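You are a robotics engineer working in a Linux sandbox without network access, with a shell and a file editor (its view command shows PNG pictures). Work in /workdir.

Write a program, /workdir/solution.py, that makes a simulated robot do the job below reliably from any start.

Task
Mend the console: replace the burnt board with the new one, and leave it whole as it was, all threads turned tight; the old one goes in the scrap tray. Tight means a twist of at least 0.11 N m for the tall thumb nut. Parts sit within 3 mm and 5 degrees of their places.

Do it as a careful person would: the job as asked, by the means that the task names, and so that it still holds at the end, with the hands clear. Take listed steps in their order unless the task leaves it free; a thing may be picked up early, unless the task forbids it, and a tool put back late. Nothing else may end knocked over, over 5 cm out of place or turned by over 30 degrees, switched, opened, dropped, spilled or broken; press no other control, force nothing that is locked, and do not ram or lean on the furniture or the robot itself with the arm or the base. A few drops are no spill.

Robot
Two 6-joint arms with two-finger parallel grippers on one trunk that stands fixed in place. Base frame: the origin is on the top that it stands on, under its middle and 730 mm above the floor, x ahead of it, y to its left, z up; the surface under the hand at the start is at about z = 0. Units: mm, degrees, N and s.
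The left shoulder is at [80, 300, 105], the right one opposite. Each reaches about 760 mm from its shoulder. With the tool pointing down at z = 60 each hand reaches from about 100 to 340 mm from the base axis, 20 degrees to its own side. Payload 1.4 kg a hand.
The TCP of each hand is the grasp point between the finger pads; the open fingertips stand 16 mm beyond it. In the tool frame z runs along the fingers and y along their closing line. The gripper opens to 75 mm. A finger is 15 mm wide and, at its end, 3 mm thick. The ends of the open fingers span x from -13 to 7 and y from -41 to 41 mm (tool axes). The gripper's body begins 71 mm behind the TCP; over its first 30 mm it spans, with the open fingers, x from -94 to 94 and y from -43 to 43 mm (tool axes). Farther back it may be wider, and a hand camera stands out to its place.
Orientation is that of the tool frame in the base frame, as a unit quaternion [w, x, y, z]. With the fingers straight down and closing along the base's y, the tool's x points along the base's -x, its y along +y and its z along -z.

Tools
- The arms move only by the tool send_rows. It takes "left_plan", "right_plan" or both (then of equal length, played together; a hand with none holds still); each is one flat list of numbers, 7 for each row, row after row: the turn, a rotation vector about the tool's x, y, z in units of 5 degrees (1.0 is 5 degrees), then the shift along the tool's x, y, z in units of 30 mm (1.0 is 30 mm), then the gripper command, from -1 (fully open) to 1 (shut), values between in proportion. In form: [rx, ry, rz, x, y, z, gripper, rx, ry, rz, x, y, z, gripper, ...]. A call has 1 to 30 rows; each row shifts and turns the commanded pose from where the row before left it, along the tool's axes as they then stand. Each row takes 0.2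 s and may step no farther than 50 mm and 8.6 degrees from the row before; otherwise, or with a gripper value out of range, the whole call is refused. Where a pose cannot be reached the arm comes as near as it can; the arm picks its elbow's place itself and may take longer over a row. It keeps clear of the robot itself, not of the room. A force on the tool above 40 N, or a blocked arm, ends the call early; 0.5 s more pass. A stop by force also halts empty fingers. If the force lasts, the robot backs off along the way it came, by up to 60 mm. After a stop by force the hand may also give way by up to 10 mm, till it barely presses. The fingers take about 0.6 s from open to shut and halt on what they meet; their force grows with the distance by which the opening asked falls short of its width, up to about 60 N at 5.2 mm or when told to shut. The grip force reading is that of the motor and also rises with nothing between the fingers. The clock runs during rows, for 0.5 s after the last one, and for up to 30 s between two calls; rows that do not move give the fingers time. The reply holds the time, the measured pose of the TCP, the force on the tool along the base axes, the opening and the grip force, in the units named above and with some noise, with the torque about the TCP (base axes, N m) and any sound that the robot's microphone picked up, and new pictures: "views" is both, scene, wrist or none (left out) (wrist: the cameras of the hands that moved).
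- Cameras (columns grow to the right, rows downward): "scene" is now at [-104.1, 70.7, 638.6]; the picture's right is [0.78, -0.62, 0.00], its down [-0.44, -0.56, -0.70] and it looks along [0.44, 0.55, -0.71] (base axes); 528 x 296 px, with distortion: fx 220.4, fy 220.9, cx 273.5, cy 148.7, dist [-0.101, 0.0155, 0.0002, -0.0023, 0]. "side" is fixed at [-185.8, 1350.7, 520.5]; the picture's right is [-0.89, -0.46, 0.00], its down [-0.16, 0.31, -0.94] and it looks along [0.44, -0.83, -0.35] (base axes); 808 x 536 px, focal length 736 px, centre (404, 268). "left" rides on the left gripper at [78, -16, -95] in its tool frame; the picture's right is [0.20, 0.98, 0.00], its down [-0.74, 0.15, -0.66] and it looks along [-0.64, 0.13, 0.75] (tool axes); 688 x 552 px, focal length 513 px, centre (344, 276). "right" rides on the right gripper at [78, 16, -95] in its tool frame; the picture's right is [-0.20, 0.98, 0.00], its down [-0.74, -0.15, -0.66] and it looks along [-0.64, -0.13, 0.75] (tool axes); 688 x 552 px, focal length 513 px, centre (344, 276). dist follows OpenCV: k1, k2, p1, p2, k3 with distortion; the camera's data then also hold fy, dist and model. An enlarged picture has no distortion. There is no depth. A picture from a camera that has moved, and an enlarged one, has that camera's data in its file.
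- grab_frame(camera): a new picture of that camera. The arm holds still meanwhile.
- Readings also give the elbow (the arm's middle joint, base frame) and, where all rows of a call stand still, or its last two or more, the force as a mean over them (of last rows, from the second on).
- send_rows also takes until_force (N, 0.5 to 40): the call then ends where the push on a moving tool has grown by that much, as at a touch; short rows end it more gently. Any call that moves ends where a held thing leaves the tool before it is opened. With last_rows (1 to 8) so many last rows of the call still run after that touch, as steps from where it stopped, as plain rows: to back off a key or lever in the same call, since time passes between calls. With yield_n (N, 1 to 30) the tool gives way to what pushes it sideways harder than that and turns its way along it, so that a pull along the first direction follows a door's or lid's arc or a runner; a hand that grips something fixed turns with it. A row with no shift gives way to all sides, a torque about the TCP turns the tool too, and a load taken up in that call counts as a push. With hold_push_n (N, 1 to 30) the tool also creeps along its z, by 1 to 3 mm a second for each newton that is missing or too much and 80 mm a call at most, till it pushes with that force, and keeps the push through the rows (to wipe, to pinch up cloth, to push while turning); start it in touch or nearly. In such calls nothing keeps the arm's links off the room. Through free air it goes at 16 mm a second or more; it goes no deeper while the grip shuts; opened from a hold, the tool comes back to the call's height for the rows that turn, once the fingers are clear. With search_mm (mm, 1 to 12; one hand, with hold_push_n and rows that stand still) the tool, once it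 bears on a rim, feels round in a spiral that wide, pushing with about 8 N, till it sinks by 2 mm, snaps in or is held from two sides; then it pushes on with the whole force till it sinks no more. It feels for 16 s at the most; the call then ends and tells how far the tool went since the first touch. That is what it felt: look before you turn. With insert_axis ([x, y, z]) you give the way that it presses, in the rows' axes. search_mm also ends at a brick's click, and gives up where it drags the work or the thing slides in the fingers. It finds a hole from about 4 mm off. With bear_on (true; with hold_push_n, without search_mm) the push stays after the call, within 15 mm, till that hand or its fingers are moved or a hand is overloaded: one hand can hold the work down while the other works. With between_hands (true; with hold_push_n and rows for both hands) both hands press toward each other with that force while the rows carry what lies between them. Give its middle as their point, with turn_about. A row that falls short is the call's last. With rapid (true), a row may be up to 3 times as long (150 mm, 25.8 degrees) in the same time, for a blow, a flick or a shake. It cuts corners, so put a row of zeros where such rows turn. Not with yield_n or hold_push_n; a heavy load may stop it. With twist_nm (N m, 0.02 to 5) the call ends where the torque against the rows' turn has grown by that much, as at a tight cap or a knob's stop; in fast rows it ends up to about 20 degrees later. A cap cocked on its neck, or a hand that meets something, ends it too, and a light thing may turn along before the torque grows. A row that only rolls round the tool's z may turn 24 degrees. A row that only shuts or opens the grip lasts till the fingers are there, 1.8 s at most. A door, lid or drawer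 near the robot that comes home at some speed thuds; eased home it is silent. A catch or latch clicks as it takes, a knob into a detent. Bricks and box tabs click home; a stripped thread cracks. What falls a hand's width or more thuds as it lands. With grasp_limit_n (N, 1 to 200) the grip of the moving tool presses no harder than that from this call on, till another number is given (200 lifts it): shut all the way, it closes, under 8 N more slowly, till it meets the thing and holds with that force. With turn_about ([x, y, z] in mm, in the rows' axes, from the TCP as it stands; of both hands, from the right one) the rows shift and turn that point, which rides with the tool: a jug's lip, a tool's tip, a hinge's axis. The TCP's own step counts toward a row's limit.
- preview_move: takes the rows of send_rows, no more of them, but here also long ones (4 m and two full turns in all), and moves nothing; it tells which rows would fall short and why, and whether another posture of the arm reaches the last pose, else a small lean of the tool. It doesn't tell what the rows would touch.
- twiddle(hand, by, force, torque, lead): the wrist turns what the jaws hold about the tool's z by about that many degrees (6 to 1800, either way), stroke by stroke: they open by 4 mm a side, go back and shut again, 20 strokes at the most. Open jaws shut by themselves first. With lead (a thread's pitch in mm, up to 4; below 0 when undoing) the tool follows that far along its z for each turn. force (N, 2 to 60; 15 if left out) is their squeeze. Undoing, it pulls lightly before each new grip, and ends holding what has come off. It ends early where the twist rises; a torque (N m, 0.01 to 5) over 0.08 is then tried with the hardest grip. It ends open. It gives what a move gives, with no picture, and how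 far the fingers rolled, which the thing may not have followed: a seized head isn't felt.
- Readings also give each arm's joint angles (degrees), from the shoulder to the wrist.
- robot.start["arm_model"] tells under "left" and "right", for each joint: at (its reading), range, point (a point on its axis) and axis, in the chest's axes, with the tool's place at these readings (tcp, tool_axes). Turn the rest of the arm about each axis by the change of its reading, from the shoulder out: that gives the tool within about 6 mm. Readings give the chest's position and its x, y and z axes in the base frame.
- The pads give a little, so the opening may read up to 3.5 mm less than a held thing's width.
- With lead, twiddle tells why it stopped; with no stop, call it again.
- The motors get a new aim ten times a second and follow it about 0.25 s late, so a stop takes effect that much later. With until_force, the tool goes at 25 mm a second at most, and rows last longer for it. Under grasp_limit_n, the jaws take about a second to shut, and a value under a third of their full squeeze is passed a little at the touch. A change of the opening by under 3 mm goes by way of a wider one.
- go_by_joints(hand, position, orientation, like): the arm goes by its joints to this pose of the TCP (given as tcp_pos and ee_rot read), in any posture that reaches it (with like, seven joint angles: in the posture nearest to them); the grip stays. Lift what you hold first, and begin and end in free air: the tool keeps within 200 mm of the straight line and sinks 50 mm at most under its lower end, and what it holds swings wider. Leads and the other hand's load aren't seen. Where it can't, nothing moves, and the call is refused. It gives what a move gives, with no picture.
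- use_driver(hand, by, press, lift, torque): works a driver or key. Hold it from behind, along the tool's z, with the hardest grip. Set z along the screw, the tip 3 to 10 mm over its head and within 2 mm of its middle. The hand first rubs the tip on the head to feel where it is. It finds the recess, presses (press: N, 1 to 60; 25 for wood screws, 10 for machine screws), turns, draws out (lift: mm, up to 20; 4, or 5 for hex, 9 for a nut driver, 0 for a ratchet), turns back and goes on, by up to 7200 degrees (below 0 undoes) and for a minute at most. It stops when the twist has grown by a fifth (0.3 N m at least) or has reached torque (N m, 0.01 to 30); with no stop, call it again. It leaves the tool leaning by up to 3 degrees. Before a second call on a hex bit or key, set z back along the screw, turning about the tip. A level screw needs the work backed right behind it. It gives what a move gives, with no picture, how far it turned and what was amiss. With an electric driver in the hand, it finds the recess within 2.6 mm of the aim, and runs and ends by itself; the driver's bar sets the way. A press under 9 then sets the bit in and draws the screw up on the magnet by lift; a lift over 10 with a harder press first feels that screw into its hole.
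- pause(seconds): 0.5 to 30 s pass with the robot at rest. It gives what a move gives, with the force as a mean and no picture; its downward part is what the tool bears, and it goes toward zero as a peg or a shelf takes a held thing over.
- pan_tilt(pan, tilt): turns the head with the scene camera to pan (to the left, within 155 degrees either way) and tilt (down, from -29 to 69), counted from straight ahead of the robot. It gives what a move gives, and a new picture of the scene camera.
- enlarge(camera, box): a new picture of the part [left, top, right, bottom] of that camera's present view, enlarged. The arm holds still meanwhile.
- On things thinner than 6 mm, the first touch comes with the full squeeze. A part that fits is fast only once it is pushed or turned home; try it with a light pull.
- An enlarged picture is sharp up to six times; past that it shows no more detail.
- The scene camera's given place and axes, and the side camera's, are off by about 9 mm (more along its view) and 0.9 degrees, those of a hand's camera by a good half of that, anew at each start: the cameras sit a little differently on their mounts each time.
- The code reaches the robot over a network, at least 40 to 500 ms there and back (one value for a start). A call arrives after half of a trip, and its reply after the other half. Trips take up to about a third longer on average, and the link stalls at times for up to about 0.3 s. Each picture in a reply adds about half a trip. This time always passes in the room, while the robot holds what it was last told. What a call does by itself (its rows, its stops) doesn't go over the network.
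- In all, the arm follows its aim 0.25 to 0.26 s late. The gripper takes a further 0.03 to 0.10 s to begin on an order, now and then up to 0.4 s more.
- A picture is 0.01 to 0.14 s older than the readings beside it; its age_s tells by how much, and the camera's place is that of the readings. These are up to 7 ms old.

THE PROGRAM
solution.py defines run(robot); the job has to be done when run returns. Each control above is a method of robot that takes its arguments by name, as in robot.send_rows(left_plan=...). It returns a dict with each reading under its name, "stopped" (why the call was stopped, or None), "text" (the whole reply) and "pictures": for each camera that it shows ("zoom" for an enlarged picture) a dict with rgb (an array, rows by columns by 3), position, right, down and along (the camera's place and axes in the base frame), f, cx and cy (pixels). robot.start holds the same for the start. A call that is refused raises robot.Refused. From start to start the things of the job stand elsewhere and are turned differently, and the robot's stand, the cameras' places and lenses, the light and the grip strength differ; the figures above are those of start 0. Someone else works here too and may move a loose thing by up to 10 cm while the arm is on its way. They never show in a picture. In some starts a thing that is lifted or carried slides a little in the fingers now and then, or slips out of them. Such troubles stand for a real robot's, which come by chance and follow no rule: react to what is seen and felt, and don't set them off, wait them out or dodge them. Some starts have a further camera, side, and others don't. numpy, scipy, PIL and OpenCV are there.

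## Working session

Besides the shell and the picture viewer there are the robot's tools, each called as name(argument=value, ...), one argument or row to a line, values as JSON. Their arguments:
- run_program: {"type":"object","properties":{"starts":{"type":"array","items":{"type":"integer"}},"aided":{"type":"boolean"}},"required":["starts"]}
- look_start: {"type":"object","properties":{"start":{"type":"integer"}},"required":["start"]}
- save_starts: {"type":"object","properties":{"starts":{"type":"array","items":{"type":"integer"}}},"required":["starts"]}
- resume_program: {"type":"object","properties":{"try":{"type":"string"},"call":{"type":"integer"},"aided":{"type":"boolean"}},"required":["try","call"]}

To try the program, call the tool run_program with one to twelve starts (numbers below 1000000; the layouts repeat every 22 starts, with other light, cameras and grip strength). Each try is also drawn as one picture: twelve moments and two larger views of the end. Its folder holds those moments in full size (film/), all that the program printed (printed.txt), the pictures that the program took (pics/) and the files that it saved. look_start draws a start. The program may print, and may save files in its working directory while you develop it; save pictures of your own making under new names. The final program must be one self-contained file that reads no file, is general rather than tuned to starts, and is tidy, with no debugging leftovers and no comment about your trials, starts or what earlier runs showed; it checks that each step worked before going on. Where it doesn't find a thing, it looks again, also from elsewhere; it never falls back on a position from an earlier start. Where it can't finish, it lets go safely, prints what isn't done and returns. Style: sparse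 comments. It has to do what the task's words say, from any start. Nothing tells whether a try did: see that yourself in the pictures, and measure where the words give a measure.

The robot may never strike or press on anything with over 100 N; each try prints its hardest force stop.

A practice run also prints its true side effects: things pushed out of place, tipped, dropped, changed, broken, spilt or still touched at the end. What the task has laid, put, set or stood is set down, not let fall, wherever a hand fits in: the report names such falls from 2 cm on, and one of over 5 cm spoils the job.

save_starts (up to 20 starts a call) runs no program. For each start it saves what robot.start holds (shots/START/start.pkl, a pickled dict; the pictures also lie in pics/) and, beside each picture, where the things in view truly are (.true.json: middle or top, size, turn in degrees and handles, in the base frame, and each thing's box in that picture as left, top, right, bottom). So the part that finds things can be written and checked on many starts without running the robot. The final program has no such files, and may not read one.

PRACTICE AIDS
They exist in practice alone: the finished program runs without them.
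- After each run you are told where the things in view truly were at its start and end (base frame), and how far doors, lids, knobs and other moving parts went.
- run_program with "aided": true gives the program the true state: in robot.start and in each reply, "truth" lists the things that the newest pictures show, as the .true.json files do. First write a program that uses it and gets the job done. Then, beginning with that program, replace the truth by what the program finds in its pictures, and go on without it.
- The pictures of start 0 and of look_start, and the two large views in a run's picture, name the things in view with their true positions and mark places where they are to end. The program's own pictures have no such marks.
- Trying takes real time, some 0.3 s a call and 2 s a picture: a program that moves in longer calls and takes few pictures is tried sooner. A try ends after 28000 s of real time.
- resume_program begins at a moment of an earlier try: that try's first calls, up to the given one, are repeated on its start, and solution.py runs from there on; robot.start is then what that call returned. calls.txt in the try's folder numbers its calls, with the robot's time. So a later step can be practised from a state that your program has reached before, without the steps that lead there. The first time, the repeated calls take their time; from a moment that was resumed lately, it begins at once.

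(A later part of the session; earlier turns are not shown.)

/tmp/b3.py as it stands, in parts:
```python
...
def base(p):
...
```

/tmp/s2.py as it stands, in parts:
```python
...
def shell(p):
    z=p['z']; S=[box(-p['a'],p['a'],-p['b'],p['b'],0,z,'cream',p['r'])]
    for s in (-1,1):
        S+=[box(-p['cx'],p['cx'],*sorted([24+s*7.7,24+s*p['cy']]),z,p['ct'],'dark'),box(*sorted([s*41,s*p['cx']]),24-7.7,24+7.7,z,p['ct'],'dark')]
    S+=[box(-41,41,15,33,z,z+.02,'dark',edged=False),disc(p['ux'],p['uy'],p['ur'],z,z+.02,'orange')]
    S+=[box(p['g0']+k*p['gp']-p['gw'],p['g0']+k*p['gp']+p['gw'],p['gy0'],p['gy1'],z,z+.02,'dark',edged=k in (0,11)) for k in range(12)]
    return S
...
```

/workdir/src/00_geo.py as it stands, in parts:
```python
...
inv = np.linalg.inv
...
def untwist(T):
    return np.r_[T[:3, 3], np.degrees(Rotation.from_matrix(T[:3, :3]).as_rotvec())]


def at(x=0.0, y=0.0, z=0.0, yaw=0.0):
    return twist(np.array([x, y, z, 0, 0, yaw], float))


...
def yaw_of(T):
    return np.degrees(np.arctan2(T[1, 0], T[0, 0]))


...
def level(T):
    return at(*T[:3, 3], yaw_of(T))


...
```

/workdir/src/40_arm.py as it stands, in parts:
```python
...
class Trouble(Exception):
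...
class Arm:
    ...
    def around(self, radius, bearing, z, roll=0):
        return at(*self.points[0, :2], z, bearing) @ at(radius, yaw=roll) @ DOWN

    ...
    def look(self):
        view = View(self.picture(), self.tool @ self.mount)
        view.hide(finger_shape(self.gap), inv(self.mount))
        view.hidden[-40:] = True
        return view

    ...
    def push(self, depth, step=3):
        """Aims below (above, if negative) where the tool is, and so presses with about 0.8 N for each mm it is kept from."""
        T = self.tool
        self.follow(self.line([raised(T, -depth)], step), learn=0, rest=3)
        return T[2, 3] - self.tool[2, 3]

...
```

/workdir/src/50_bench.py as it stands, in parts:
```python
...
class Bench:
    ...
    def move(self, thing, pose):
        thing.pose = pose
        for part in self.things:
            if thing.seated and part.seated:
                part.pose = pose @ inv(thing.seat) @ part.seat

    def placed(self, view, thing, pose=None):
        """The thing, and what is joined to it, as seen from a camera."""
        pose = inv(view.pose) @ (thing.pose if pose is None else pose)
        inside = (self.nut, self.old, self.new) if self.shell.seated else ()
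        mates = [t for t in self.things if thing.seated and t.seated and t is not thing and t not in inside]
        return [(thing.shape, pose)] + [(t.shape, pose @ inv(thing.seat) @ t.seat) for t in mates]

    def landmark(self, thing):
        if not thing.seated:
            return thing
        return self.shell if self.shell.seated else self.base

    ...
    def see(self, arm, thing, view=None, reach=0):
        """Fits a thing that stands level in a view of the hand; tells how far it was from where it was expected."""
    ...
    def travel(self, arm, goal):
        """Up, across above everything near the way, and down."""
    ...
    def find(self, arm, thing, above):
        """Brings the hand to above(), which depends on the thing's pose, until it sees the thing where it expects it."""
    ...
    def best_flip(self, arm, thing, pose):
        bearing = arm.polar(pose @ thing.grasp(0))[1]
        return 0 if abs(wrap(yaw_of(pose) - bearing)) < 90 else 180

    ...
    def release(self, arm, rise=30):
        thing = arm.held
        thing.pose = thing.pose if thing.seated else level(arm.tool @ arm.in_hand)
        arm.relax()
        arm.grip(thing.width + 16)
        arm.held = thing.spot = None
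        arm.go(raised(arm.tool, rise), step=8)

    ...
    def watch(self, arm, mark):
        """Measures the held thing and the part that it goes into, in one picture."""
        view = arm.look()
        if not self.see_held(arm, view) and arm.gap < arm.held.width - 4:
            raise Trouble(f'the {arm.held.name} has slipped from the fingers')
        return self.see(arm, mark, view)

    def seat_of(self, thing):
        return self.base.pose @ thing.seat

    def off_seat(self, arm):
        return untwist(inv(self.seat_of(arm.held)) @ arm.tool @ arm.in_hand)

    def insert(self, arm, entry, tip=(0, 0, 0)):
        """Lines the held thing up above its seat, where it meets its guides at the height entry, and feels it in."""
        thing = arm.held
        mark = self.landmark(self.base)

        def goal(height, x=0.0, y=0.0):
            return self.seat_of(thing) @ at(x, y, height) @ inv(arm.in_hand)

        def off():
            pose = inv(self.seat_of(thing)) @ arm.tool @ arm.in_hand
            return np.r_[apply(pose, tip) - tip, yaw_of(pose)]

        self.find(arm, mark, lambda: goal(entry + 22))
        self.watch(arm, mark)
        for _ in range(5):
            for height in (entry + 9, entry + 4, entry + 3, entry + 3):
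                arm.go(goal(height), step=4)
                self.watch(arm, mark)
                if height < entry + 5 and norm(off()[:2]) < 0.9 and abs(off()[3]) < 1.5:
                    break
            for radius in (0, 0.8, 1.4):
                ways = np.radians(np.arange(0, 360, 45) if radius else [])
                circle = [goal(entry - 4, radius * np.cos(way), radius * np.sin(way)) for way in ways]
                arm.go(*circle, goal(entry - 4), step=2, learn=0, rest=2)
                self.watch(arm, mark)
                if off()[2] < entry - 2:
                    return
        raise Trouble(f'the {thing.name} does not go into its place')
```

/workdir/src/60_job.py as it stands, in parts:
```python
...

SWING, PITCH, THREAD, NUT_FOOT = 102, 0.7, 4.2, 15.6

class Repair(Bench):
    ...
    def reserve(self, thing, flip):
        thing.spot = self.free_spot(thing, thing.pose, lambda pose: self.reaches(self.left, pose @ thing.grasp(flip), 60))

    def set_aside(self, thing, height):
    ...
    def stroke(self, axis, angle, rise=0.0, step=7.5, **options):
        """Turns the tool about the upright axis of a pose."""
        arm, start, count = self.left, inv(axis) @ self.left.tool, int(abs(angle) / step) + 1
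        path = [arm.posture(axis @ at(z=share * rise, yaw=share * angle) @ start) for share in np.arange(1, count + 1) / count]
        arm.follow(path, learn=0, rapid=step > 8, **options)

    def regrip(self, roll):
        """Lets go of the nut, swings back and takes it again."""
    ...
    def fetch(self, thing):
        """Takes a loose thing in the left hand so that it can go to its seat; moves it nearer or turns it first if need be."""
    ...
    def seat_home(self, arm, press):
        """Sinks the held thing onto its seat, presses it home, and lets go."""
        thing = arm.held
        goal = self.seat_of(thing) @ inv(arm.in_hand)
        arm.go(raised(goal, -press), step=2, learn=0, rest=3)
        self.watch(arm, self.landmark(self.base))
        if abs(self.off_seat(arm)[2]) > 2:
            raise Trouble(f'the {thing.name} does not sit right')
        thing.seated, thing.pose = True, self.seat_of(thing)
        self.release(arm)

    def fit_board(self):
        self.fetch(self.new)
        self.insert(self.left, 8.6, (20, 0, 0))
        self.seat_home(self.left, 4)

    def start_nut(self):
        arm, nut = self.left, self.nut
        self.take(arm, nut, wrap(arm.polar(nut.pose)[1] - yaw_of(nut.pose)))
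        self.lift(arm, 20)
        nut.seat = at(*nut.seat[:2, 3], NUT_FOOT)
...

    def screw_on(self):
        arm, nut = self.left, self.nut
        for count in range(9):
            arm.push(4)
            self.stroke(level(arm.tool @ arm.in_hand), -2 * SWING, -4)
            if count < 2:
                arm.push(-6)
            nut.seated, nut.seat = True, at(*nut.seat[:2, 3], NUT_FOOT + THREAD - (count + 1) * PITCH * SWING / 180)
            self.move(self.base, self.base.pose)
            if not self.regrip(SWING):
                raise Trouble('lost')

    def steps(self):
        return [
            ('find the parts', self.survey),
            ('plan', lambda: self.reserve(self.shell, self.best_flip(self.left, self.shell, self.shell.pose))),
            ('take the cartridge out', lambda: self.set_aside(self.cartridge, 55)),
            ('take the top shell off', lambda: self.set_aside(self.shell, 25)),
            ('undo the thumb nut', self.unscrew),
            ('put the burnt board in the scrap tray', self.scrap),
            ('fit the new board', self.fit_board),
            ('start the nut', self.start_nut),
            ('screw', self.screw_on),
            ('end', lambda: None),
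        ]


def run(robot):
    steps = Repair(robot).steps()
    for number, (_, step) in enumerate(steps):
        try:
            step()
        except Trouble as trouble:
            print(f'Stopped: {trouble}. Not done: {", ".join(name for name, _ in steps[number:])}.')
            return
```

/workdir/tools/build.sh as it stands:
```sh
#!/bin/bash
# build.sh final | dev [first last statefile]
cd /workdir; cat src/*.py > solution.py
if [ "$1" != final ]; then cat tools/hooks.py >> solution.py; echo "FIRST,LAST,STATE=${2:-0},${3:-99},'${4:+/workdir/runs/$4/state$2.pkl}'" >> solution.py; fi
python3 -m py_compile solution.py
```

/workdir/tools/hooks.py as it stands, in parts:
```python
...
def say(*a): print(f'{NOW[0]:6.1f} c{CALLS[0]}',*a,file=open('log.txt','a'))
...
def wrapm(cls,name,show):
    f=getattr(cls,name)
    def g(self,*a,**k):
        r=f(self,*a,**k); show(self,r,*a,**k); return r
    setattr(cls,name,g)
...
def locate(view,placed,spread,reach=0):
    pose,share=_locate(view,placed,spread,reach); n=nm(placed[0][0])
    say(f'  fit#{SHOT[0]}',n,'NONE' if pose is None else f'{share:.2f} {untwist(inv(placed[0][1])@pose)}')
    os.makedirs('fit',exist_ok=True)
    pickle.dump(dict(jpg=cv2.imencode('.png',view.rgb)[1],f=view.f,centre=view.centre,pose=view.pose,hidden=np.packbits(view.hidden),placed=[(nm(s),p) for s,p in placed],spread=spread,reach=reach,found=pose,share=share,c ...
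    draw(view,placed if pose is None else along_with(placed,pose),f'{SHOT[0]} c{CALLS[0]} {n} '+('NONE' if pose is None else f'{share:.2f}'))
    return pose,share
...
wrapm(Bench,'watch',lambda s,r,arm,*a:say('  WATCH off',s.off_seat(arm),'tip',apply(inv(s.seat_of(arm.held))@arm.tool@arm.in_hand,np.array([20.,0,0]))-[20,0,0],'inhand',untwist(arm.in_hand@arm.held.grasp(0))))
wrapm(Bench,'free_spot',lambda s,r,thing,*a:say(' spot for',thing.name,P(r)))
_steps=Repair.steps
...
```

```bash
cd /workdir
python3 - <<'E'
s=open('src/60_job.py').read()
a=s.index("    def screw_on(self"); b=s.index("def run(robot)")
s=s[:a]+'''    def screw_on(self):
        arm, nut = self.left, self.nut
        turned, idle = 0.0, []
        for count in range(20):
            arm.push(3)
            axis, start = level(arm.tool @ arm.in_hand), arm.tool

            def angle():
                return (yaw_of(start @ inv(arm.tool)) + 90) % 360 - 90

            self.stroke(axis, -2 * SWING, -4, rest=2, twist_nm=0.1)
            if not arm.stopped and count < 6:
                idle.append(arm.torque)
            if arm.stopped or arm.torque > np.median(idle) + 0.1:
                twists = [0]
                while angle() < 2 * SWING + 5 and min(twists[-2:]) < TWIST and len(twists) < 60:
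                    self.stroke(axis, -5, rest=2)
                    twists.append(arm.torque - np.median(idle or [0.05]))
                if min(twists[-2:]) >= TWIST:
                    break
            if not count and -arm.push(-6) > 3.5:
                raise Trouble('not caught')
            turned += angle()
            nut.seated, nut.seat = True, at(*nut.seat[:2, 3], NUT_FOOT + max(THREAD - turned / 360 * PITCH, 0))
            self.move(self.base, self.base.pose)
            if not self.regrip(SWING):
                raise Trouble('lost')
        else:
            raise Trouble('the thumb nut does not get tight')
        self.release(arm)

    def close(self):
        arm = self.left
        self.fetch(self.shell)
        self.insert(arm, 5)
        self.seat_home(arm, 18)

    def plug(self):
        arm = self.left
        self.fetch(self.cartridge)
        self.insert(arm, 46)
        self.seat_home(arm, 18)
        self.travel(arm, arm.around(260, 60, 160))

    def steps(self):
        return [
            ('find the parts', self.survey),
            ('plan', lambda: self.reserve(self.shell, self.best_flip(self.left, self.shell, self.shell.pose))),
            ('take the cartridge out', lambda: self.set_aside(self.cartridge, 55)),
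            ('take the top shell off', lambda: self.set_aside(self.shell, 25)),
            ('undo the thumb nut', self.unscrew),
            ('put the burnt board in the scrap tray', self.scrap),
            ('fit the new board', self.fit_board),
            ('start the nut', self.start_nut),
            ('screw', self.screw_on),
            ('close the shell', self.close),
            ('put the cartridge in', self.plug),
        ]


'''+s[b:]
s=s.replace("SWING, PITCH, THREAD, NUT_FOOT = 102, 0.7, 4.2, 15.6","SWING, PITCH, THREAD, NUT_FOOT, TWIST = 102, 0.7, 4.2, 15.6, 0.17")
s=s.replace('''        self.watch(arm, self.landmark(self.base))
        if abs(self.off_seat(arm)[2]) > 2:
            raise Trouble(f'the {thing.name} does not sit right')
        thing.seated, thing.pose = True, self.seat_of(thing)
        self.release(arm)
''','''        self.watch(arm, self.landmark(self.base))
        if abs(self.off_seat(arm)[2]) > 3:
            raise Trouble(f'the {thing.name} does not sit right')
        thing.seated, thing.pose = True, self.seat_of(thing)
        self.release(arm)
        self.misfit(arm, thing)

    def misfit(self, arm, thing):
        view = arm.look()
        if thing is not self.shell:
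            self.see(arm, self.landmark(thing), view)
        view.pose = arm.tool @ arm.mount
        pose, _ = locate(view, self.placed(view, thing), np.array([3, 3, 3, 2, 2, 3.0]))
        return None if pose is None else untwist(inv(thing.pose) @ view.pose @ pose)
''')
open('src/60_job.py','w').write(s)
s=open('src/50_bench.py').read()
s=s.replace('''        return self.see(arm, mark, view)
''','''        if arm.held is not self.shell:
            self.see(arm, mark, view)
''')
s=s.replace('''        self.find(arm, mark, lambda: goal(entry + 22))
''','''        if thing is self.shell:
            self.find(arm, mark, lambda: goal(64, y=-90))
        else:
            self.find(arm, mark, lambda: goal(entry + 22))
        self.travel(arm, goal(entry + 22))
''')
open('src/50_bench.py','w').write(s)
s=open('tools/hooks.py').read()
s=s.replace("wrapm(Bench,'free_spot'","wrapm(Repair,'misfit',lambda s,r,arm,t:say('  MISFIT',t.name,r))\nwrapm(Bench,'free_spot'")
open('tools/hooks.py','w').write(s)
E
tools/build.sh dev
```

```text
(no output)
```

run_program(
  starts=[5,12,20,101,102,103,106,109],
)

```text
start 5: the program ran to its end; ended at 55 s after 35 calls; force stops 0; side effects: none; picture: runs/021_start5/film.png
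truly, at the start (base frame, mm): console base middle [333.0, 244.0, 21.0], turned -129.0 degrees; new board middle [343.0, -94.0, 14.0], turned -5.0 degrees; top shell middle [333.0, 244.0, 47.0], turned -129.0 degrees; game cartridge middle [352.0, 229.0, 57.0], turned -129.0 degrees; scrap tray top [229.0, 501.0, 10.0], turned -91.0 degrees; orange t-shirt middle [386.0, -217.0, 32.0], its own corners (two of the hem, then the upper outer ends) [[390.0, -296.0, 1.0], [382.0, -224.0, 1.0], [484.0, -168.0, 1.0], [309.0, -272.0, 1.0]], the middle of its top edge [408.0, -133.0, 5.0], 20% lying open; project mat middle [306.0, 265.0, 6.0], turned -91.0 degrees; console leaflet middle [585.0, 234.0, 133.0], turned -90.0 degrees; scrap tray middle [229.0, 501.0, 17.0], turned -91.0 degrees
truly, at the end (base frame, mm): console base middle [333.0, 244.0, 21.0], turned -129.0 degrees; new board middle [343.0, -94.0, 14.0], turned -5.0 degrees; top shell middle [333.0, 244.0, 47.0], turned -129.0 degrees; game cartridge middle [407.0, 404.0, 45.0], turned -101.0 degrees; scrap tray top [229.0, 501.0, 10.0], turned -91.0 degrees; orange t-shirt middle [386.0, -217.0, 32.0], its own corners (two of the hem, then the upper outer ends) [[390.0, -296.0, 1.0], [382.0, -224.0, 1.0], [484.0, -168.0, 1.0], [309.0, -272.0, 1.0]], the middle of its top edge [408.0, -133.0, 5.0], 20% lying open; scrap tray middle [229.0, 501.0, 17.0], turned -91.0 degrees; project mat middle [306.0, 265.0, 6.0], turned -91.0 degrees; console leaflet middle [585.0, 234.0, 133.0], turned -90.0 degrees
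Stopped: nothing bears the cartridge. Not done: take the cartridge out, take the top shell off, undo the thumb nut, put the burnt board in the scrap tray, fit the new board, start the nut, screw, close the shell, put the cartridge in.

start 12: the program ran to its end; ended at 389 s after 215 calls; force stops 0; side effects: none; picture: runs/021_start12/film.png
truly, at the start (base frame, mm): console base middle [304.0, 219.0, 21.0], turned -100.0 degrees; new board middle [312.0, -113.0, 14.0], turned -99.0 degrees; top shell middle [304.0, 219.0, 47.0], turned -100.0 degrees; game cartridge middle [328.0, 215.0, 57.0], turned -100.0 degrees; scrap tray top [285.0, 405.0, 10.0], turned -90.0 degrees; orange t-shirt middle [436.0, -317.0, 32.0], its own corners (two of the hem, then the upper outer ends) [[440.0, -396.0, 1.0], [432.0, -324.0, 1.0], [534.0, -268.0, 1.0], [359.0, -372.0, 1.0]], the middle of its top edge [458.0, -233.0, 5.0], 20% lying open; project mat middle [365.0, 170.0, 6.0], turned -90.0 degrees; scrap tray middle [285.0, 405.0, 17.0], turned -90.0 degrees; console leaflet middle [644.0, 177.0, 133.0], turned -89.0 degrees
truly, at the end (base frame, mm): console base middle [304.0, 220.0, 21.0], turned -100.0 degrees; new board middle [312.0, -113.0, 14.0], turned -99.0 degrees; tall thumb nut middle [482.0, 182.0, 17.0], turned -39.0 degrees; top shell middle [361.0, 19.0, 23.0], turned 2.0 degrees; game cartridge middle [459.0, 440.0, 45.0], turned -88.0 degrees; burnt board middle [295.0, 396.0, 18.0], turned -156.0 degrees; scrap tray top [285.0, 405.0, 10.0], turned -90.0 degrees; orange t-shirt middle [436.0, -317.0, 32.0], its own corners (two of the hem, then the upper outer ends) [[440.0, -396.0, 1.0], [432.0, -324.0, 1.0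], [534.0, -268.0, 1.0], [359.0, -372.0, 1.0]], the middle of its top edge [458.0, -233.0, 5.0], 20% lying open; project mat middle [365.0, 170.0, 6.0], turned -90.0 degrees; console leaflet middle [644.0, 177.0, 133.0], turned -89.0 degrees; scrap tray middle [285.0, 405.0, 17.0], turned -90.0 degrees
Stopped: the hand does not find the new board. Not done: fit the new board, start the nut, screw, close the shell, put the cartridge in.

start 20: the program ran to its end; ended at 388 s after 214 calls; force stops 0; side effects: console burnt is still touched; picture: runs/021_start20/film.png
truly, at the start (base frame, mm): console base middle [363.0, 229.0, 21.0], turned -88.0 degrees; new board middle [286.0, -108.0, 14.0], turned 85.0 degrees; top shell middle [363.0, 229.0, 47.0], turned -88.0 degrees; game cartridge middle [387.0, 230.0, 57.0], turned -88.0 degrees; scrap tray top [201.0, 244.0, 10.0], turned 108.0 degrees; orange t-shirt middle [386.0, -267.0, 32.0], its own corners (two of the hem, then the upper outer ends) [[390.0, -346.0, 1.0], [382.0, -274.0, 1.0], [484.0, -218.0, 1.0], [309.0, -322.0, 1.0]], the middle of its top edge [408.0, -183.0, 5.0], 20% lying open; project mat middle [310.0, 211.0, 6.0], turned -90.0 degrees; console leaflet middle [590.0, 201.0, 133.0], turned -91.0 degrees; scrap tray middle [201.0, 244.0, 17.0], turned 108.0 degrees
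truly, at the end (base frame, mm): console base middle [363.0, 229.0, 21.0], turned -88.0 degrees; new board middle [286.0, -108.0, 14.0], turned 85.0 degrees; tall thumb nut middle [464.0, 65.0, 17.0], turned -43.0 degrees; top shell middle [361.0, 475.0, 23.0], turned 1.0 degrees; game cartridge middle [324.0, 24.0, 45.0], turned 1.0 degrees; burnt board middle [202.0, 254.0, 60.0], turned -18.0 degrees; scrap tray top [201.0, 244.0, 10.0], turned 108.0 degrees; scrap tray middle [201.0, 244.0, 17.0], turned 108.0 degrees; orange t-shirt middle [386.0, -267.0, 32.0], its own corners (two of the hem, then the upper outer ends) [[390.0, -346.0, 1.0], [382.0, -274.0, 1.0], [484.0, -218.0, 1.0], [309.0, -322.0, 1.0]], the middle of its top edge [408.0, -183.0, 5.0], 20% lying open; project mat middle [310.0, 211.0, 6.0], turned -90.0 degrees; console leaflet middle [590.0, 201.0, 133.0], turned -91.0 degrees
Stopped: nothing bears the burnt board. Not done: put the burnt board in the scrap tray, fit the new board, start the nut, screw, close the shell, put the cartridge in.

start 101: the program crashed; ended at 1014 s after 552 calls; force stops 0; side effects: console shell is still touched; picture: runs/021_start101/film.png
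truly, at the start (base frame, mm): console base middle [414.0, 278.0, 21.0], turned -91.0 degrees; new board middle [285.0, 180.0, 14.0], turned 40.0 degrees; top shell middle [414.0, 278.0, 47.0], turned -91.0 degrees; game cartridge middle [438.0, 278.0, 57.0], turned -91.0 degrees; scrap tray top [277.0, 492.0, 10.0], turned 37.0 degrees; project mat middle [365.0, 370.0, 6.0], turned -90.0 degrees; orange t-shirt middle [436.0, -117.0, 32.0], its own corners (two of the hem, then the upper outer ends) [[440.0, -196.0, 1.0], [432.0, -124.0, 1.0], [534.0, -68.0, 1.0], [359.0, -172.0, 1.0]], the middle of its top edge [458.0, -33.0, 5.0], 20% lying open; project mat middle [395.0, 280.0, -122.0], turned -90.0 degrees; console leaflet middle [637.0, 370.0, 133.0], turned -90.0 degrees; scrap tray middle [277.0, 492.0, 17.0], turned 37.0 degrees; project mat middle [395.0, 280.0, -247.0], turned -90.0 degrees
truly, at the end (base frame, mm): console base middle [414.0, 279.0, 21.0], turned -91.0 degrees; new board middle [386.0, 317.0, 28.0], turned -91.0 degrees; top shell middle [282.0, 269.0, 94.0], turned 96.0 degrees; game cartridge middle [347.0, 110.0, 13.0], turned -156.0 degrees; burnt board middle [278.0, 489.0, 18.0], turned -141.0 degrees; scrap tray top [277.0, 492.0, 10.0], turned 37.0 degrees; project mat middle [365.0, 370.0, 6.0], turned -90.0 degrees; orange t-shirt middle [436.0, -117.0, 32.0], its own corners (two of the hem, then the upper outer ends) [[440.0, -196.0, 1.0], [432.0, -124.0, 1.0], [534.0, -68.0, 1.0], [359.0, -172.0, 1.0]], the middle of its top edge [458.0, -33.0, 5.0], 20% lying open; project mat middle [395.0, 280.0, -122.0], turned -90.0 degrees; scrap tray middle [277.0, 492.0, 17.0], turned 37.0 degrees; project mat middle [395.0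, 280.0, -247.0], turned -90.0 degrees; console leaflet middle [637.0, 370.0, 133.0], turned -90.0 degrees
Traceback (most recent call last):
  File "solution.py", line 1334, in run
    _run(spy); say('END')
    ~~~~^^^^^
  File "solution.py", line 1240, in run
    step()
    ~~~~^^
  File "solution.py", line 1313, in g
    try: f()
         ~^^
  File "solution.py", line 1210, in close
    self.insert(arm, 5)
    ~~~~~~~~~~~^^^^^^^^
  File "solution.py", line 1022, in insert
    self.find(arm, mark, lambda: goal(64, y=-90))
    ~~~~~~~~~^^^^^^^^^^^^^^^^^^^^^^^^^^^^^^^^^^^^
  File "solution.py", line 895, in find
    self.search([mark], [mark.pose[:2, 3]])
    ~~~~~~~~~~~^^^^^^^^^^^^^^^^^^^^^^^^^^^^
  File "solution.py", line 823, in search
    self.travel(self.left, self.left.around(radius, bearing, 135))
    ~~~~~~~~~~~^^^^^^^^^^^^^^^^^^^^^^^^^^^^^^^^^^^^^^^^^^^^^^^^^^^
  File "solution.py", line 881, in travel
    arm.go(raised(start, height - start[2, 3]), raised(goal, height - goal[2, 3]), goal)
    ~~~~~~^^^^^^^^^^^^^^^^^^^^^^^^^^^^^^^^^^^^^^^^^^^^^^^^^^^^^^^^^^^^^^^^^^^^^^^^^^^^^^
  File "solution.py", line 681, in go
    self.follow(self.line(poses, step), **options)
    ~~~~~~~~~~~^^^^^^^^^^^^^^^^^^^^^^^^^^^^^^^^^^^
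  File "solution.py", line 1275, in follow
    _follow(self,path,**k); e=gap_between(self.fk(path[-1]),self.reading)
    ~~~~~~~^^^^^^^^^^^^^^^
  File "solution.py", line 656, in follow
    self.play(aims + [aim] * rest, **options)
    ~~~~~~~~~^^^^^^^^^^^^^^^^^^^^^^^^^^^^^^^^
  File "solution.py", line 640, in play
    self.note(self.robot.send_rows(**plan, views='none', rapid=rapid, **options))
              ~~~~~~~~~~~~~~~~~~~~^^^^^^^^^^^^^^^^^^^^^^^^^^^^^^^^^^^^^^^^^^^^^^
  File "solution.py", line 1257, in g
    try: r=f(**kw)
           ~^^^^^^
Refused: row 1 steps farther than a row can; nothing moved

start 102: the program ran to its end; ended at 801 s after 453 calls; force stops 0; side effects: none; picture: runs/021_start102/film.png
truly, at the start (base frame, mm): console base middle [390.0, 235.0, 21.0], turned -114.0 degrees; new board middle [241.0, 268.0, 14.0], turned 155.0 degrees; top shell middle [390.0, 235.0, 47.0], turned -114.0 degrees; game cartridge middle [411.0, 225.0, 57.0], turned -114.0 degrees; scrap tray top [257.0, 467.0, 10.0], turned 79.0 degrees; project mat middle [365.0, 370.0, 6.0], turned -90.0 degrees; orange t-shirt middle [436.0, -117.0, 32.0], its own corners (two of the hem, then the upper outer ends) [[440.0, -196.0, 1.0], [432.0, -124.0, 1.0], [534.0, -68.0, 1.0], [359.0, -172.0, 1.0]], the middle of its top edge [458.0, -33.0, 5.0], 20% lying open; console leaflet middle [647.0, 277.0, 133.0], turned -90.0 degrees; scrap tray middle [257.0, 467.0, 17.0], turned 79.0 degrees
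truly, at the end (base frame, mm): console base middle [389.0, 235.0, 21.0], turned -114.0 degrees; new board middle [379.0, 282.0, 28.0], turned -114.0 degrees; top shell middle [389.0, 235.0, 47.0], turned -114.0 degrees; game cartridge middle [411.0, 225.0, 57.0], turned -113.0 degrees; burnt board middle [255.0, 463.0, 18.0], turned -142.0 degrees; scrap tray top [257.0, 467.0, 10.0], turned 79.0 degrees; scrap tray middle [257.0, 467.0, 17.0], turned 79.0 degrees; orange t-shirt middle [436.0, -117.0, 32.0], its own corners (two of the hem, then the upper outer ends) [[440.0, -196.0, 1.0], [432.0, -124.0, 1.0], [534.0, -68.0, 1.0], [359.0, -172.0, 1.0]], the middle of its top edge [458.0, -33.0, 5.0], 20% lying open; project mat middle [365.0, 370.0, 6.0], turned -90.0 degrees

start 103: the program ran to its end; ended at 425 s after 249 calls; force stops 0; side effects: none; picture: runs/021_start103/film.png
truly, at the start (base frame, mm): console base middle [429.0, 298.0, 21.0], turned -86.0 degrees; new board middle [259.0, 167.0, 14.0], turned -51.0 degrees; top shell middle [429.0, 298.0, 47.0], turned -86.0 degrees; game cartridge middle [453.0, 300.0, 57.0], turned -86.0 degrees; scrap tray top [261.0, 324.0, 10.0], turned 74.0 degrees; orange t-shirt middle [436.0, -217.0, 32.0], its own corners (two of the hem, then the upper outer ends) [[440.0, -296.0, 1.0], [432.0, -224.0, 1.0], [534.0, -168.0, 1.0], [359.0, -272.0, 1.0]], the middle of its top edge [458.0, -133.0, 5.0], 20% lying open; project mat middle [358.0, 269.0, 6.0], turned -89.0 degrees; scrap tray middle [261.0, 324.0, 17.0], turned 74.0 degrees; console leaflet middle [634.0, 207.0, 133.0], turned -90.0 degrees
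truly, at the end (base frame, mm): console base middle [429.0, 299.0, 21.0], turned -86.0 degrees; new board middle [398.0, 334.0, 28.0], turned -87.0 degrees; tall thumb nut middle [115.0, 106.0, 11.0], turned -99.0 degrees; top shell middle [376.0, 528.0, 23.0], turned -2.0 degrees; game cartridge middle [378.0, 24.0, 45.0], turned -152.0 degrees; burnt board middle [260.0, 330.0, 18.0], turned -175.0 degrees; scrap tray top [261.0, 324.0, 10.0], turned 75.0 degrees; scrap tray middle [261.0, 324.0, 17.0], turned 75.0 degrees; orange t-shirt middle [436.0, -217.0, 32.0], its own corners (two of the hem, then the upper outer ends) [[440.0, -296.0, 1.0], [432.0, -224.0, 1.0], [534.0, -168.0, 1.0], [359.0, -272.0, 1.0]], the middle of its top edge [458.0, -133.0, 5.0], 20% lying open; project mat middle [357.0, 269.0, 6.0], turned -89.0 degrees; console leaflet middle [634.0, 207.0, 133.0], turned -90.0 degrees
Stopped: the hand does not find the thumb nut. Not done: start the nut, screw, close the shell, put the cartridge in.

start 106: the program ran to its end; ended at 856 s after 473 calls; force stops 0; side effects: console shell is still touched; picture: runs/021_start106/film.png
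truly, at the start (base frame, mm): console base middle [333.0, 278.0, 21.0], turned -127.0 degrees; new board middle [422.0, 95.0, 14.0], turned -53.0 degrees; top shell middle [333.0, 278.0, 47.0], turned -127.0 degrees; game cartridge middle [352.0, 264.0, 57.0], turned -127.0 degrees; scrap tray top [349.0, 512.0, 10.0], turned 69.0 degrees; project mat middle [365.0, 370.0, 6.0], turned -90.0 degrees; orange t-shirt middle [436.0, -117.0, 32.0], its own corners (two of the hem, then the upper outer ends) [[440.0, -196.0, 1.0], [432.0, -124.0, 1.0], [534.0, -68.0, 1.0], [359.0, -172.0, 1.0]], the middle of its top edge [458.0, -33.0, 5.0], 20% lying open; scrap tray middle [349.0, 512.0, 17.0], turned 69.0 degrees; console leaflet middle [639.0, 381.0, 133.0], turned -90.0 degrees
truly, at the end (base frame, mm): console base middle [333.0, 278.0, 21.0], turned -126.0 degrees; new board middle [333.0, 326.0, 28.0], turned -126.0 degrees; top shell middle [332.0, 278.0, 49.0], turned -126.0 degrees; game cartridge middle [105.0, 126.0, 39.0], turned -150.0 degrees; scrap tray top [349.0, 512.0, 10.0], turned 69.0 degrees; project mat middle [365.0, 370.0, 6.0], turned -90.0 degrees; orange t-shirt middle [436.0, -117.0, 32.0], its own corners (two of the hem, then the upper outer ends) [[440.0, -196.0, 1.0], [432.0, -124.0, 1.0], [534.0, -68.0, 1.0], [359.0, -172.0, 1.0]], the middle of its top edge [458.0, -33.0, 5.0], 20% lying open; scrap tray middle [349.0, 512.0, 17.0], turned 69.0 degrees; console leaflet middle [639.0, 381.0, 133.0], turned -90.0 degrees
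Stopped: the top shell does not go into its place. Not done: close the shell, put the cartridge in.

start 109: the program ran to its end; ended at 317 s after 180 calls; force stops 0; side effects: none; picture: runs/021_start109/film.png
truly, at the start (base frame, mm): console base middle [409.0, 293.0, 21.0], turned -117.0 degrees; new board middle [463.0, 127.0, 14.0], turned -116.0 degrees; top shell middle [409.0, 293.0, 47.0], turned -117.0 degrees; game cartridge middle [431.0, 282.0, 57.0], turned -117.0 degrees; scrap tray top [285.0, 505.0, 10.0], turned -90.0 degrees; project mat middle [365.0, 270.0, 6.0], turned -90.0 degrees; orange t-shirt middle [436.0, -217.0, 32.0], its own corners (two of the hem, then the upper outer ends) [[440.0, -296.0, 1.0], [432.0, -224.0, 1.0], [534.0, -168.0, 1.0], [359.0, -272.0, 1.0]], the middle of its top edge [458.0, -133.0, 5.0], 20% lying open; console leaflet middle [648.0, 266.0, 133.0], turned -91.0 degrees; scrap tray middle [285.0, 505.0, 17.0], turned -90.0 degrees; project mat middle [395.0, 180.0, -247.0], turned -90.0 degrees
truly, at the end (base frame, mm): console base middle [409.0, 293.0, 21.0], turned -117.0 degrees; new board middle [463.0, 127.0, 14.0], turned -116.0 degrees; tall thumb nut middle [393.0, 322.0, 37.0], turned -26.0 degrees; top shell middle [277.0, 56.0, 23.0], turned 92.0 degrees; game cartridge middle [53.0, 134.0, 39.0], turned -178.0 degrees; burnt board middle [402.0, 340.0, 28.0], turned -117.0 degrees; scrap tray top [285.0, 505.0, 10.0], turned -90.0 degrees; scrap tray middle [285.0, 505.0, 17.0], turned -90.0 degrees; orange t-shirt middle [436.0, -217.0, 32.0], its own corners (two of the hem, then the upper outer ends) [[440.0, -296.0, 1.0], [432.0, -224.0, 1.0],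 [534.0, -168.0, 1.0], [359.0, -272.0, 1.0]], the middle of its top edge [458.0, -133.0, 5.0], 20% lying open; project mat middle [365.0, 270.0, 6.0], turned -90.0 degrees; console leaflet middle [648.0, 266.0, 133.0], turned -91.0 degrees; project mat middle [395.0, 180.0, -247.0], turned -90.0 degrees
Stopped: nothing bears the thumb nut. Not done: undo the thumb nut, put the burnt board in the scrap tray, fit the new board, start the nut, screw, close the shell, put the cartridge in.
```

```bash
cd /workdir; cat > tools/lg <<'E'
#!/bin/bash
# lg run [tail-n] [exclude-regex]
grep -v "joints allow.*\]}$" /workdir/runs/$1/log.txt | grep -v "${3:-ZZZ}" | sed 's/  */ /g; s/\[ /[/g' | cut -c1-${W:-150} | tail -${2:-30}
E
chmod +x tools/lg; echo == 5; tools/lg 021_start5 24; echo == 20; tools/lg 021_start20 24; echo == 109; tools/lg 021_start109 40 "mv touch"; grep -h "stopped" runs/021_*/log.txt | cut -c1-200
```

```text
== 5
 25.1 c17 fit#2 top shell 0.95 [0.1 0.1 0.6 0. -0. 0. ]
 25.1 c17 see top shell [334. 244. 29.3 -126.7] 0.1 bend [-1.5 1. ]
 27.3 c18 mv go 5 [354. 229. 84.4 53.1 -0.1 0. ] err [0.7 -0.7 -0.9 -0. -0.1 -0.2] F [-0.8 0.5 1.5] M 0.02 gap 33.4
 28.9 c19 grip (0, 40) 13.3 [354.2 229.6 84. 53. -0.2 -0.1]
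 29.9 c20 mv go 2 [353.3 230. 86.4 53. -0. -0.2] err [-0.9 0.4 -5.6 0.1 0.2 0. ] F [-2.6 -0.1 -7.8] M 0.02 gap 13.3
 31.4 c21 ! send_rows {'heard': 'pop'}
 31.4 c21 mv go 4 [354.8 229.7 97.9 52.9 -0. -0.2] err [0.6 0.1 -2.1 0.1 0.2 -0.1] F [-0.4 -0.2 -2.1] M 0.04 gap 13.3
 33.8 c22 mv go 9 [355.2 229.5 137.4 53. -0.2 -0.1] err [1. -0.1 -1.6 0. 0. -0. ] F [0.2 -0.2 -1.1] M -0.02 gap 13.3
 37.0 c23 ! send_rows {'stopped': 'stopped in row 13 (left hand): the held thing left the tool; the commanded pose is now the measured one'}
 37.0 c23 mv go 13 [379.4 497. 137.1 89.7 -0.4 -1.2] err [-0.6 -2.9 39. 1.1 -0.4 -0.3] F [-0.9 -1.2 -0.9] M 0.03 gap 0.0
 37.0 c24 fit#3 cartridge NONE
 40.5 c25 mv go 10 [379.1 498.5 87.4 89.7 0.3 -0.7] err [-0.9 -1.4 6.3 0.6 0.3 -0.3] F [-0.1 0. 0.4] M 0.02 gap 0.0
 41.9 c26 mv touch 1 [379.1 498.2 83.4 89.8 0.4 -0.2] err [-0.9 -1.7 -1. 0.2 0.4 -0.2] F [-0.9 -1. 0.4] M 0.01 gap 0.0
 43.3 c27 mv touch 1 [379.7 498.7 83.2 89.8 0.1 -0. ] err [-0.3 -1.2 1.8 -0. 0.1 -0.2] F [0.5 -0.3 1.2] M -0.01 gap 0.0
 44.7 c28 mv touch 1 [378.7 499.2 78.6 90. 0.2 0. ] err [-1.3 -0.7 0.2 -0.1 0.2 0. ] F [0.6 -0. 1.1] M -0.01 gap 0.0
 46.1 c29 mv touch 1 [379.5 500. 77.5 90. 0. -0.1] err [-0.5 0.1 2.1 0.1 0. 0. ] F [0.5 -0.1 1.1] M 0.02 gap 0.0
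 47.5 c30 mv touch 1 [379.1 499.7 72.4 90. 0.1 -0. ] err [-0.9 -0.2 0. -0. 0.1 0. ] F [0.4 -0.2 1.1] M 0.0 gap 0.0
 49.0 c31 mv touch 1 [379.4 499.7 70.3 90. 0. -0.1] err [-0.6 -0.2 0.9 0.1 0. 0. ] F [0.2 -0.1 1.1] M 0.01 gap 0.0
 50.4 c32 mv touch 1 [379.7 499.8 67. 90. 0. -0.1] err [-0.3 -0.1 0.6 0.1 0. 0. ] F [-0.1 -0.3 1.4] M 0.03 gap 0.0
 51.8 c33 mv touch 1 [379.1 499.6 62.4 90. 0.1 -0. ] err [-0.9 -0.3 -1. -0. 0.1 0. ] F [0.1 -0.6 0.9] M 0.02 gap 0.0
 53.2 c34 mv touch 1 [379.6 500.2 60.2 90. 0. -0.1] err [-0.4 0.3 -0.2 0.1 0. 0. ] F [0.3 -0.1 0.9] M 0.06 gap 0.0
 54.6 c35 mv touch 1 [379.9 500.4 57.3 90. 0. -0.1] err [-0.1 0.5 -0.1 0.1 0. 0. ] F [-0. 0.2 0.9] M 0.04 gap 0.0
 54.6 c35 touch None
 54.6 c35 END
== 20
 359.1 c194 ! send_rows {'left hand out of reach, approached as far as the arm can': "row 3 (row 3: the arm would meet the robot's body; short by 6.0 
 359.1 c194 mv go 6 [185.3 252. 75.1 -18.6 0.1 -0.2] err [0.6 -0.6 34.4 0.5 1.3 0.7] F [-0.1 -0.8 0.1] M 0.03 gap 19.1
 360.5 c195 mv touch 1 [185.5 250. 104.7 -19.2 -0.8 0.3] err [0.8 -2.6 32.6 -0. 0.4 0.1] F [0.2 0.7 -1.3] M 0.01 gap 19.1
 361.9 c196 mv touch 1 [186. 250.8 104.7 -19.1 -0.9 0.2] err [1.3 -1.8 35.6 0.1 0.3 0.2] F [0.8 -0.2 -0.6] M -0.01 gap 19.1
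 363.4 c197 mv touch 1 [186. 250.7 102.7 -19.1 -0.2 -0. ] err [1.3 -1.9 36.6 0.3 1. 0.2] F [-0.5 0.3 0.5] M 0.04 gap 19.1
 364.8 c198 mv touch 1 [187.6 251. 102. -19. -1.2 0.2] err [2.9 -1.6 38.9 0.2 0. 0.4] F [1.6 -0.8 0.9] M 0.01 gap 19.1
 366.3 c199 mv touch 1 [186.1 250.9 97.2 -19. -0.3 -0. ] err [1.4 -1.7 37.1 0.3 0.9 0.4] F [-0.3 -0.5 0.8] M 0.03 gap 19.1
 367.7 c200 mv touch 1 [188. 251.4 95.9 -18.9 -1.4 0.3] err [3.3 -1.2 38.8 0. -0.2 0.5] F [0.9 -1.4 0.8] M 0.02 gap 19.1
 369.1 c201 mv touch 1 [186.1 252.4 90.3 -18.8 -0.5 0. ] err [1.4 -0.2 36.2 0.3 0.7 0.6] F [-0.2 -0.3 0.8] M 0.05 gap 19.1
 370.6 c202 mv touch 1 [186.2 251.7 87.7 -19.1 -0.4 0. ] err [1.5 -0.9 36.6 0.3 0.8 0.2] F [-0. 0.2 0.7] M 0.04 gap 19.1
 372.0 c203 mv touch 1 [185.3 252.9 84.1 -18.8 -0.2 -0.1] err [0.6 0.3 36. 0.4 1. 0.6] F [0.1 -0.6 0.5] M 0.0 gap 19.1
 373.4 c204 mv touch 1 [185.4 251.7 82.1 -19.1 -0.3 -0. ] err [0.7 -0.9 37. 0.3 0.9 0.2] F [0.1 0.1 1.3] M 0.04 gap 19.1
 374.8 c205 mv touch 1 [185. 252.9 78.8 -18.8 -0. -0.2] err [0.3 0.3 36.7 0.5 1.1 0.6] F [-0.2 -0.1 0.5] M 0.04 gap 19.1
 376.3 c206 mv touch 1 [184.3 252.4 76.6 -19.1 0.2 -0.2] err [-0.4 -0.2 37.5 0.5 1.4 0.2] F [-0.3 0.1 1.1] M 0.01 gap 19.1
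 377.7 c207 mv touch 1 [184.2 252.5 76.5 -19.1 0.2 -0.2] err [-0.5 -0.1 40.4 0.5 1.4 0.2] F [0. 0.1 0.9] M 0.0 gap 19.1
 379.1 c208 mv touch 1 [184.1 252.5 76.4 -19.1 0.3 -0.2] err [-0.6 -0.1 43.3 0.5 1.5 0.2] F [-0.4 -0. 0.9] M 0.0 gap 19.1
 380.5 c209 mv touch 1 [184.1 252.5 76.3 -19.1 0.3 -0.2] err [-0.6 -0.1 46.2 0.5 1.5 0.2] F [0.1 0.2 0.9] M 0.04 gap 19.1
 382.0 c210 mv touch 1 [184. 252.5 76.2 -19.1 0.3 -0.2] err [-0.7 -0.1 49.1 0.5 1.5 0.2] F [-0.1 0.1 0.8] M -0.01 gap 19.1
 383.4 c211 mv touch 1 [183.9 252.5 76.1 -19.1 0.3 -0.2] err [-0.8 -0.1 52. 0.5 1.5 0.2] F [-0. 0. 0.9] M 0.01 gap 19.1
 384.8 c212 mv touch 1 [183.8 252.6 76.1 -19.1 0.3 -0.2] err [-0.9 0. 55. 0.5 1.5 0.2] F [-0.1 -0.1 0.6] M 0.01 gap 19.1
 386.2 c213 mv touch 1 [183.8 252.4 76.2 -19.1 0.3 -0.2] err [-0.9 -0.2 58.1 0.5 1.5 0.2] F [-0.1 0.5 0.8] M 0.02 gap 19.1
 387.7 c214 mv touch 1 [183.7 252.5 76.1 -19.1 0.3 -0.2] err [-1. -0.1 61. 0.5 1.5 0.2] F [0. 0.1 0.8] M 0.03 gap 19.1
 387.7 c214 touch None
 387.7 c214 END
== 109
 234.7 c135 mv go 2 [394.6 321.8 52.3 -98.2 0.3 0. ] err [-0.1 0.2 -1.3 -0. 0.3 0.1] F [0.3 -0.3 0.9] M 0.05 gap 38.1
 236.5 c136 grip (0, 30) 18.9 [395. 321.2 51.3 -98.3 0.3 -0.1]
 242.9 c137 mv stroke 28 [391.5 320.7 50.6 103.7 0.4 -0.7] err [-3.2 -0.1 -3.2 0.5 0.8 -2.1] F [2.6 -1.3 0.2] M 0.01 gap 18.9
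 244.7 c138 mv push 3 [390.5 319.6 51.1 104.9 0.9 -0.6] err [-1. -1.1 -6.5 -0. 0.5 1.3] F [-0.1 -1.2 -7.7] M 0.03 gap 18.9
 246.8 c140 grip (38,) 37.8 [391.5 318.9 50.3 104.8 0.8 -0.6]
 247.9 c141 mv go 2 [389.8 318.5 56.2 104.8 1.2 -0.4] err [-1.7 -0.4 -2.1 -0.1 0.4 0. ] F [-0.3 -0.3 -1.6] M -0.01 gap 37.8
 251.1 c142 mv regrip 13 [394.6 321.3 62.9 -96.9 -0.3 0. ] err [-0.1 -0.3 0.9 0. -0.3 1.4] F [3.5 0.5 0.1] M 0.06 gap 37.8
 251.1 c143 fit#19 console 0.76 [-0.2 0.1 -0. 0.1 0. 0.1]
 251.1 c143 see console [410.6 292.4 5.2 -118.8] 0.2 bend [-1.3 -1.8]
 253.0 c144 mv go 3 [395.1 321.6 54.6 -98.3 -0.3 0. ] err [0.3 -0.1 0.7 -0. -0.3 0. ] F [0.2 -0.2 1. ] M 0.04 gap 37.8
 254.7 c145 grip (0, 30) 17.7 [394.8 321.3 53.6 -98.3 -0.1 0. ]
 261.4 c146 mv stroke 28 [391.8 320.5 53.1 103.5 0.7 -0.5] err [-3.1 -0.9 -3. 0.4 0.6 -2.2] F [2. -1.5 0.6] M -0.05 gap 17.7
 263.1 c147 mv push 3 [390.8 319.5 53.5 104.8 1. -0.4] err [-1. -1. -6.6 -0. 0.3 1.3] F [0.3 -1.1 -6.4] M 0.02 gap 17.7
 265.2 c149 grip (38,) 37.8 [391.9 318.5 53. 104.6 0.9 -0.4]
 266.2 c150 mv go 2 [391.1 318.6 58.4 104.6 1.3 -0.3] err [-0.8 0.1 -2.6 -0. 0.3 0. ] F [-0.1 -0.8 -1.9] M 0.01 gap 37.8
 269.4 c151 mv regrip 13 [393.9 321.2 61.8 -97. -0.1 0.1] err [-0.9 -0.5 -0.5 -0. -0.1 1.3] F [3.1 0.5 0.7] M 0.02 gap 37.8
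 269.4 c152 fit#20 console 0.78 [0.2 -0.5 0.1 -0.1 0. 0.2]
 269.4 c152 see console [410.1 292.4 5.4 -118.6] 0.5 bend [-1.4 -1.9]
 270.9 c153 mv go 2 [394.7 321.2 53.3 -98.4 0.2 0. ] err [0.5 -0.4 -1.2 -0. 0.2 -0.1] F [0. 0.1 0.8] M 0.02 gap 37.8
 272.6 c154 grip (0, 30) 18.9 [394.9 321.2 52.3 -98.4 0. -0.1]
 279.0 c155 mv stroke 28 [392.4 320.3 53.9 103.5 0.3 -0.4] err [-2.4 -1.7 -0.9 0.4 0.5 -2.1] F [2.8 0.1 0.3] M -0.02 gap 18.9
 280.8 c156 mv push 3 [390. 319.2 57.6 104.9 0.8 -0.4] err [-2.4 -1.1 -3.3 0.1 0.4 1.5] F [-0.2 -0.2 -2. ] M 0.0 gap 18.9
 282.9 c158 grip (38,) 38.1 [390.5 318.1 57.3 104.9 0.8 -0.4]
 283.9 c159 mv go 2 [388.8 317.7 62.8 104.9 1. -0.2] err [-1.7 -0.4 -2.5 -0.1 0.2 0. ] F [-1. 1.4 -2.5] M -0.01 gap 38.1
 287.1 c160 mv regrip 13 [393.9 321.1 62.5 -96.6 -0. -0. ] err [-0.3 -0.5 -0.3 0.1 -0.1 1.7] F [3.3 0.1 0.7] M 0.02 gap 38.1
 287.1 c161 fit#21 console 0.74 [0.1 0.4 0.2 0. -0.1 -0.1]
 287.1 c161 see console [410.4 292.2 5.6 -118.8] 0.4 bend [-1.3 -1.9]
 289.2 c162 mv go 2 [394. 321.6 54.4 -97.9 0. -0.2] err [-0.6 0.1 -0.6 0.2 0. 0.4] F [0.2 0.1 2.5] M 0.02 gap 38.1
 291.1 c163 grip (0, 30) 18.0 [394.7 321. 52.1 -98. 0.1 0. ]
 294.7 c164 ! send_rows {'stopped': 'stopped in row 15 (left hand): the held thing left the tool; the commanded pose is now the measured one'}
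 294.7 c164 mv stroke 28 [407.4 318.5 54.2 -9.8 -3.2 0.4] err [12.8 -2.1 -0.4 -1. 0.2 -115.8] F [1.7 0.1 2. ] M 0.01 gap 0.0
 296.5 c165 mv push 3 [406.5 319.6 62.5 -13.3 -3.3 0.6] err [-0.9 1.1 1.3 -0.1 -0.1 -3.5] F [0.4 0.2 -1.8] M 0.0 gap 0.0
 297.6 c166 mv go 2 [402.5 321. 73.2 -15.7 -2.8 0.5] err [-4. 1.4 2.7 0.1 0.6 -2.4] F [-1.4 0.4 -1.4] M 0.05 gap 0.0
 298.7 c167 mv go 3 [402.4 321.1 87.6 -17.1 -2.3 0.6] err [-4.1 1.5 0.1 0.1 1.1 -3.8] F [-3.1 0.5 -0.9] M -0.01 gap 0.0
 298.7 c167 spot for thumb nut [400. 500. 6. -30.]
 301.2 c168 mv go 9 [408.9 499.3 66.3 -13.5 1.1 -0.4] err [9. -0.7 6.4 0.2 0.9 -4. ] F [-0.5 0.8 0.6] M 0.01 gap 0.0
 301.2 c169 fit#22 thumb nut NONE
 303.3 c170 mv go 5 [411.4 500.7 48.5 -13.3 0. -0.3] err [11.5 0.7 5.6 0.1 -0.1 -3.8] F [2.7 0.7 0.6] M -0.02 gap 0.0
 317.0 c180 touch None
 317.0 c180 END
 862.6 c452   ! send_rows {'stopped': 'stopped in row 24 (left hand): the torque grew by the amount asked; the commanded pose is now the measured one'}
 673.1 c363   ! send_rows {'stopped': 'stopped in row 24 (left hand): the torque grew by the amount asked; the commanded pose is now the measured one'}
 729.2 c379   ! send_rows {'stopped': 'stopped in row 23 (left hand): the torque grew by the amount asked; the commanded pose is now the measured one'}
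 294.7 c164   ! send_rows {'stopped': 'stopped in row 15 (left hand): the held thing left the tool; the commanded pose is now the measured one'}
  37.0 c23   ! send_rows {'stopped': 'stopped in row 13 (left hand): the held thing left the tool; the commanded pose is now the measured one'}
```

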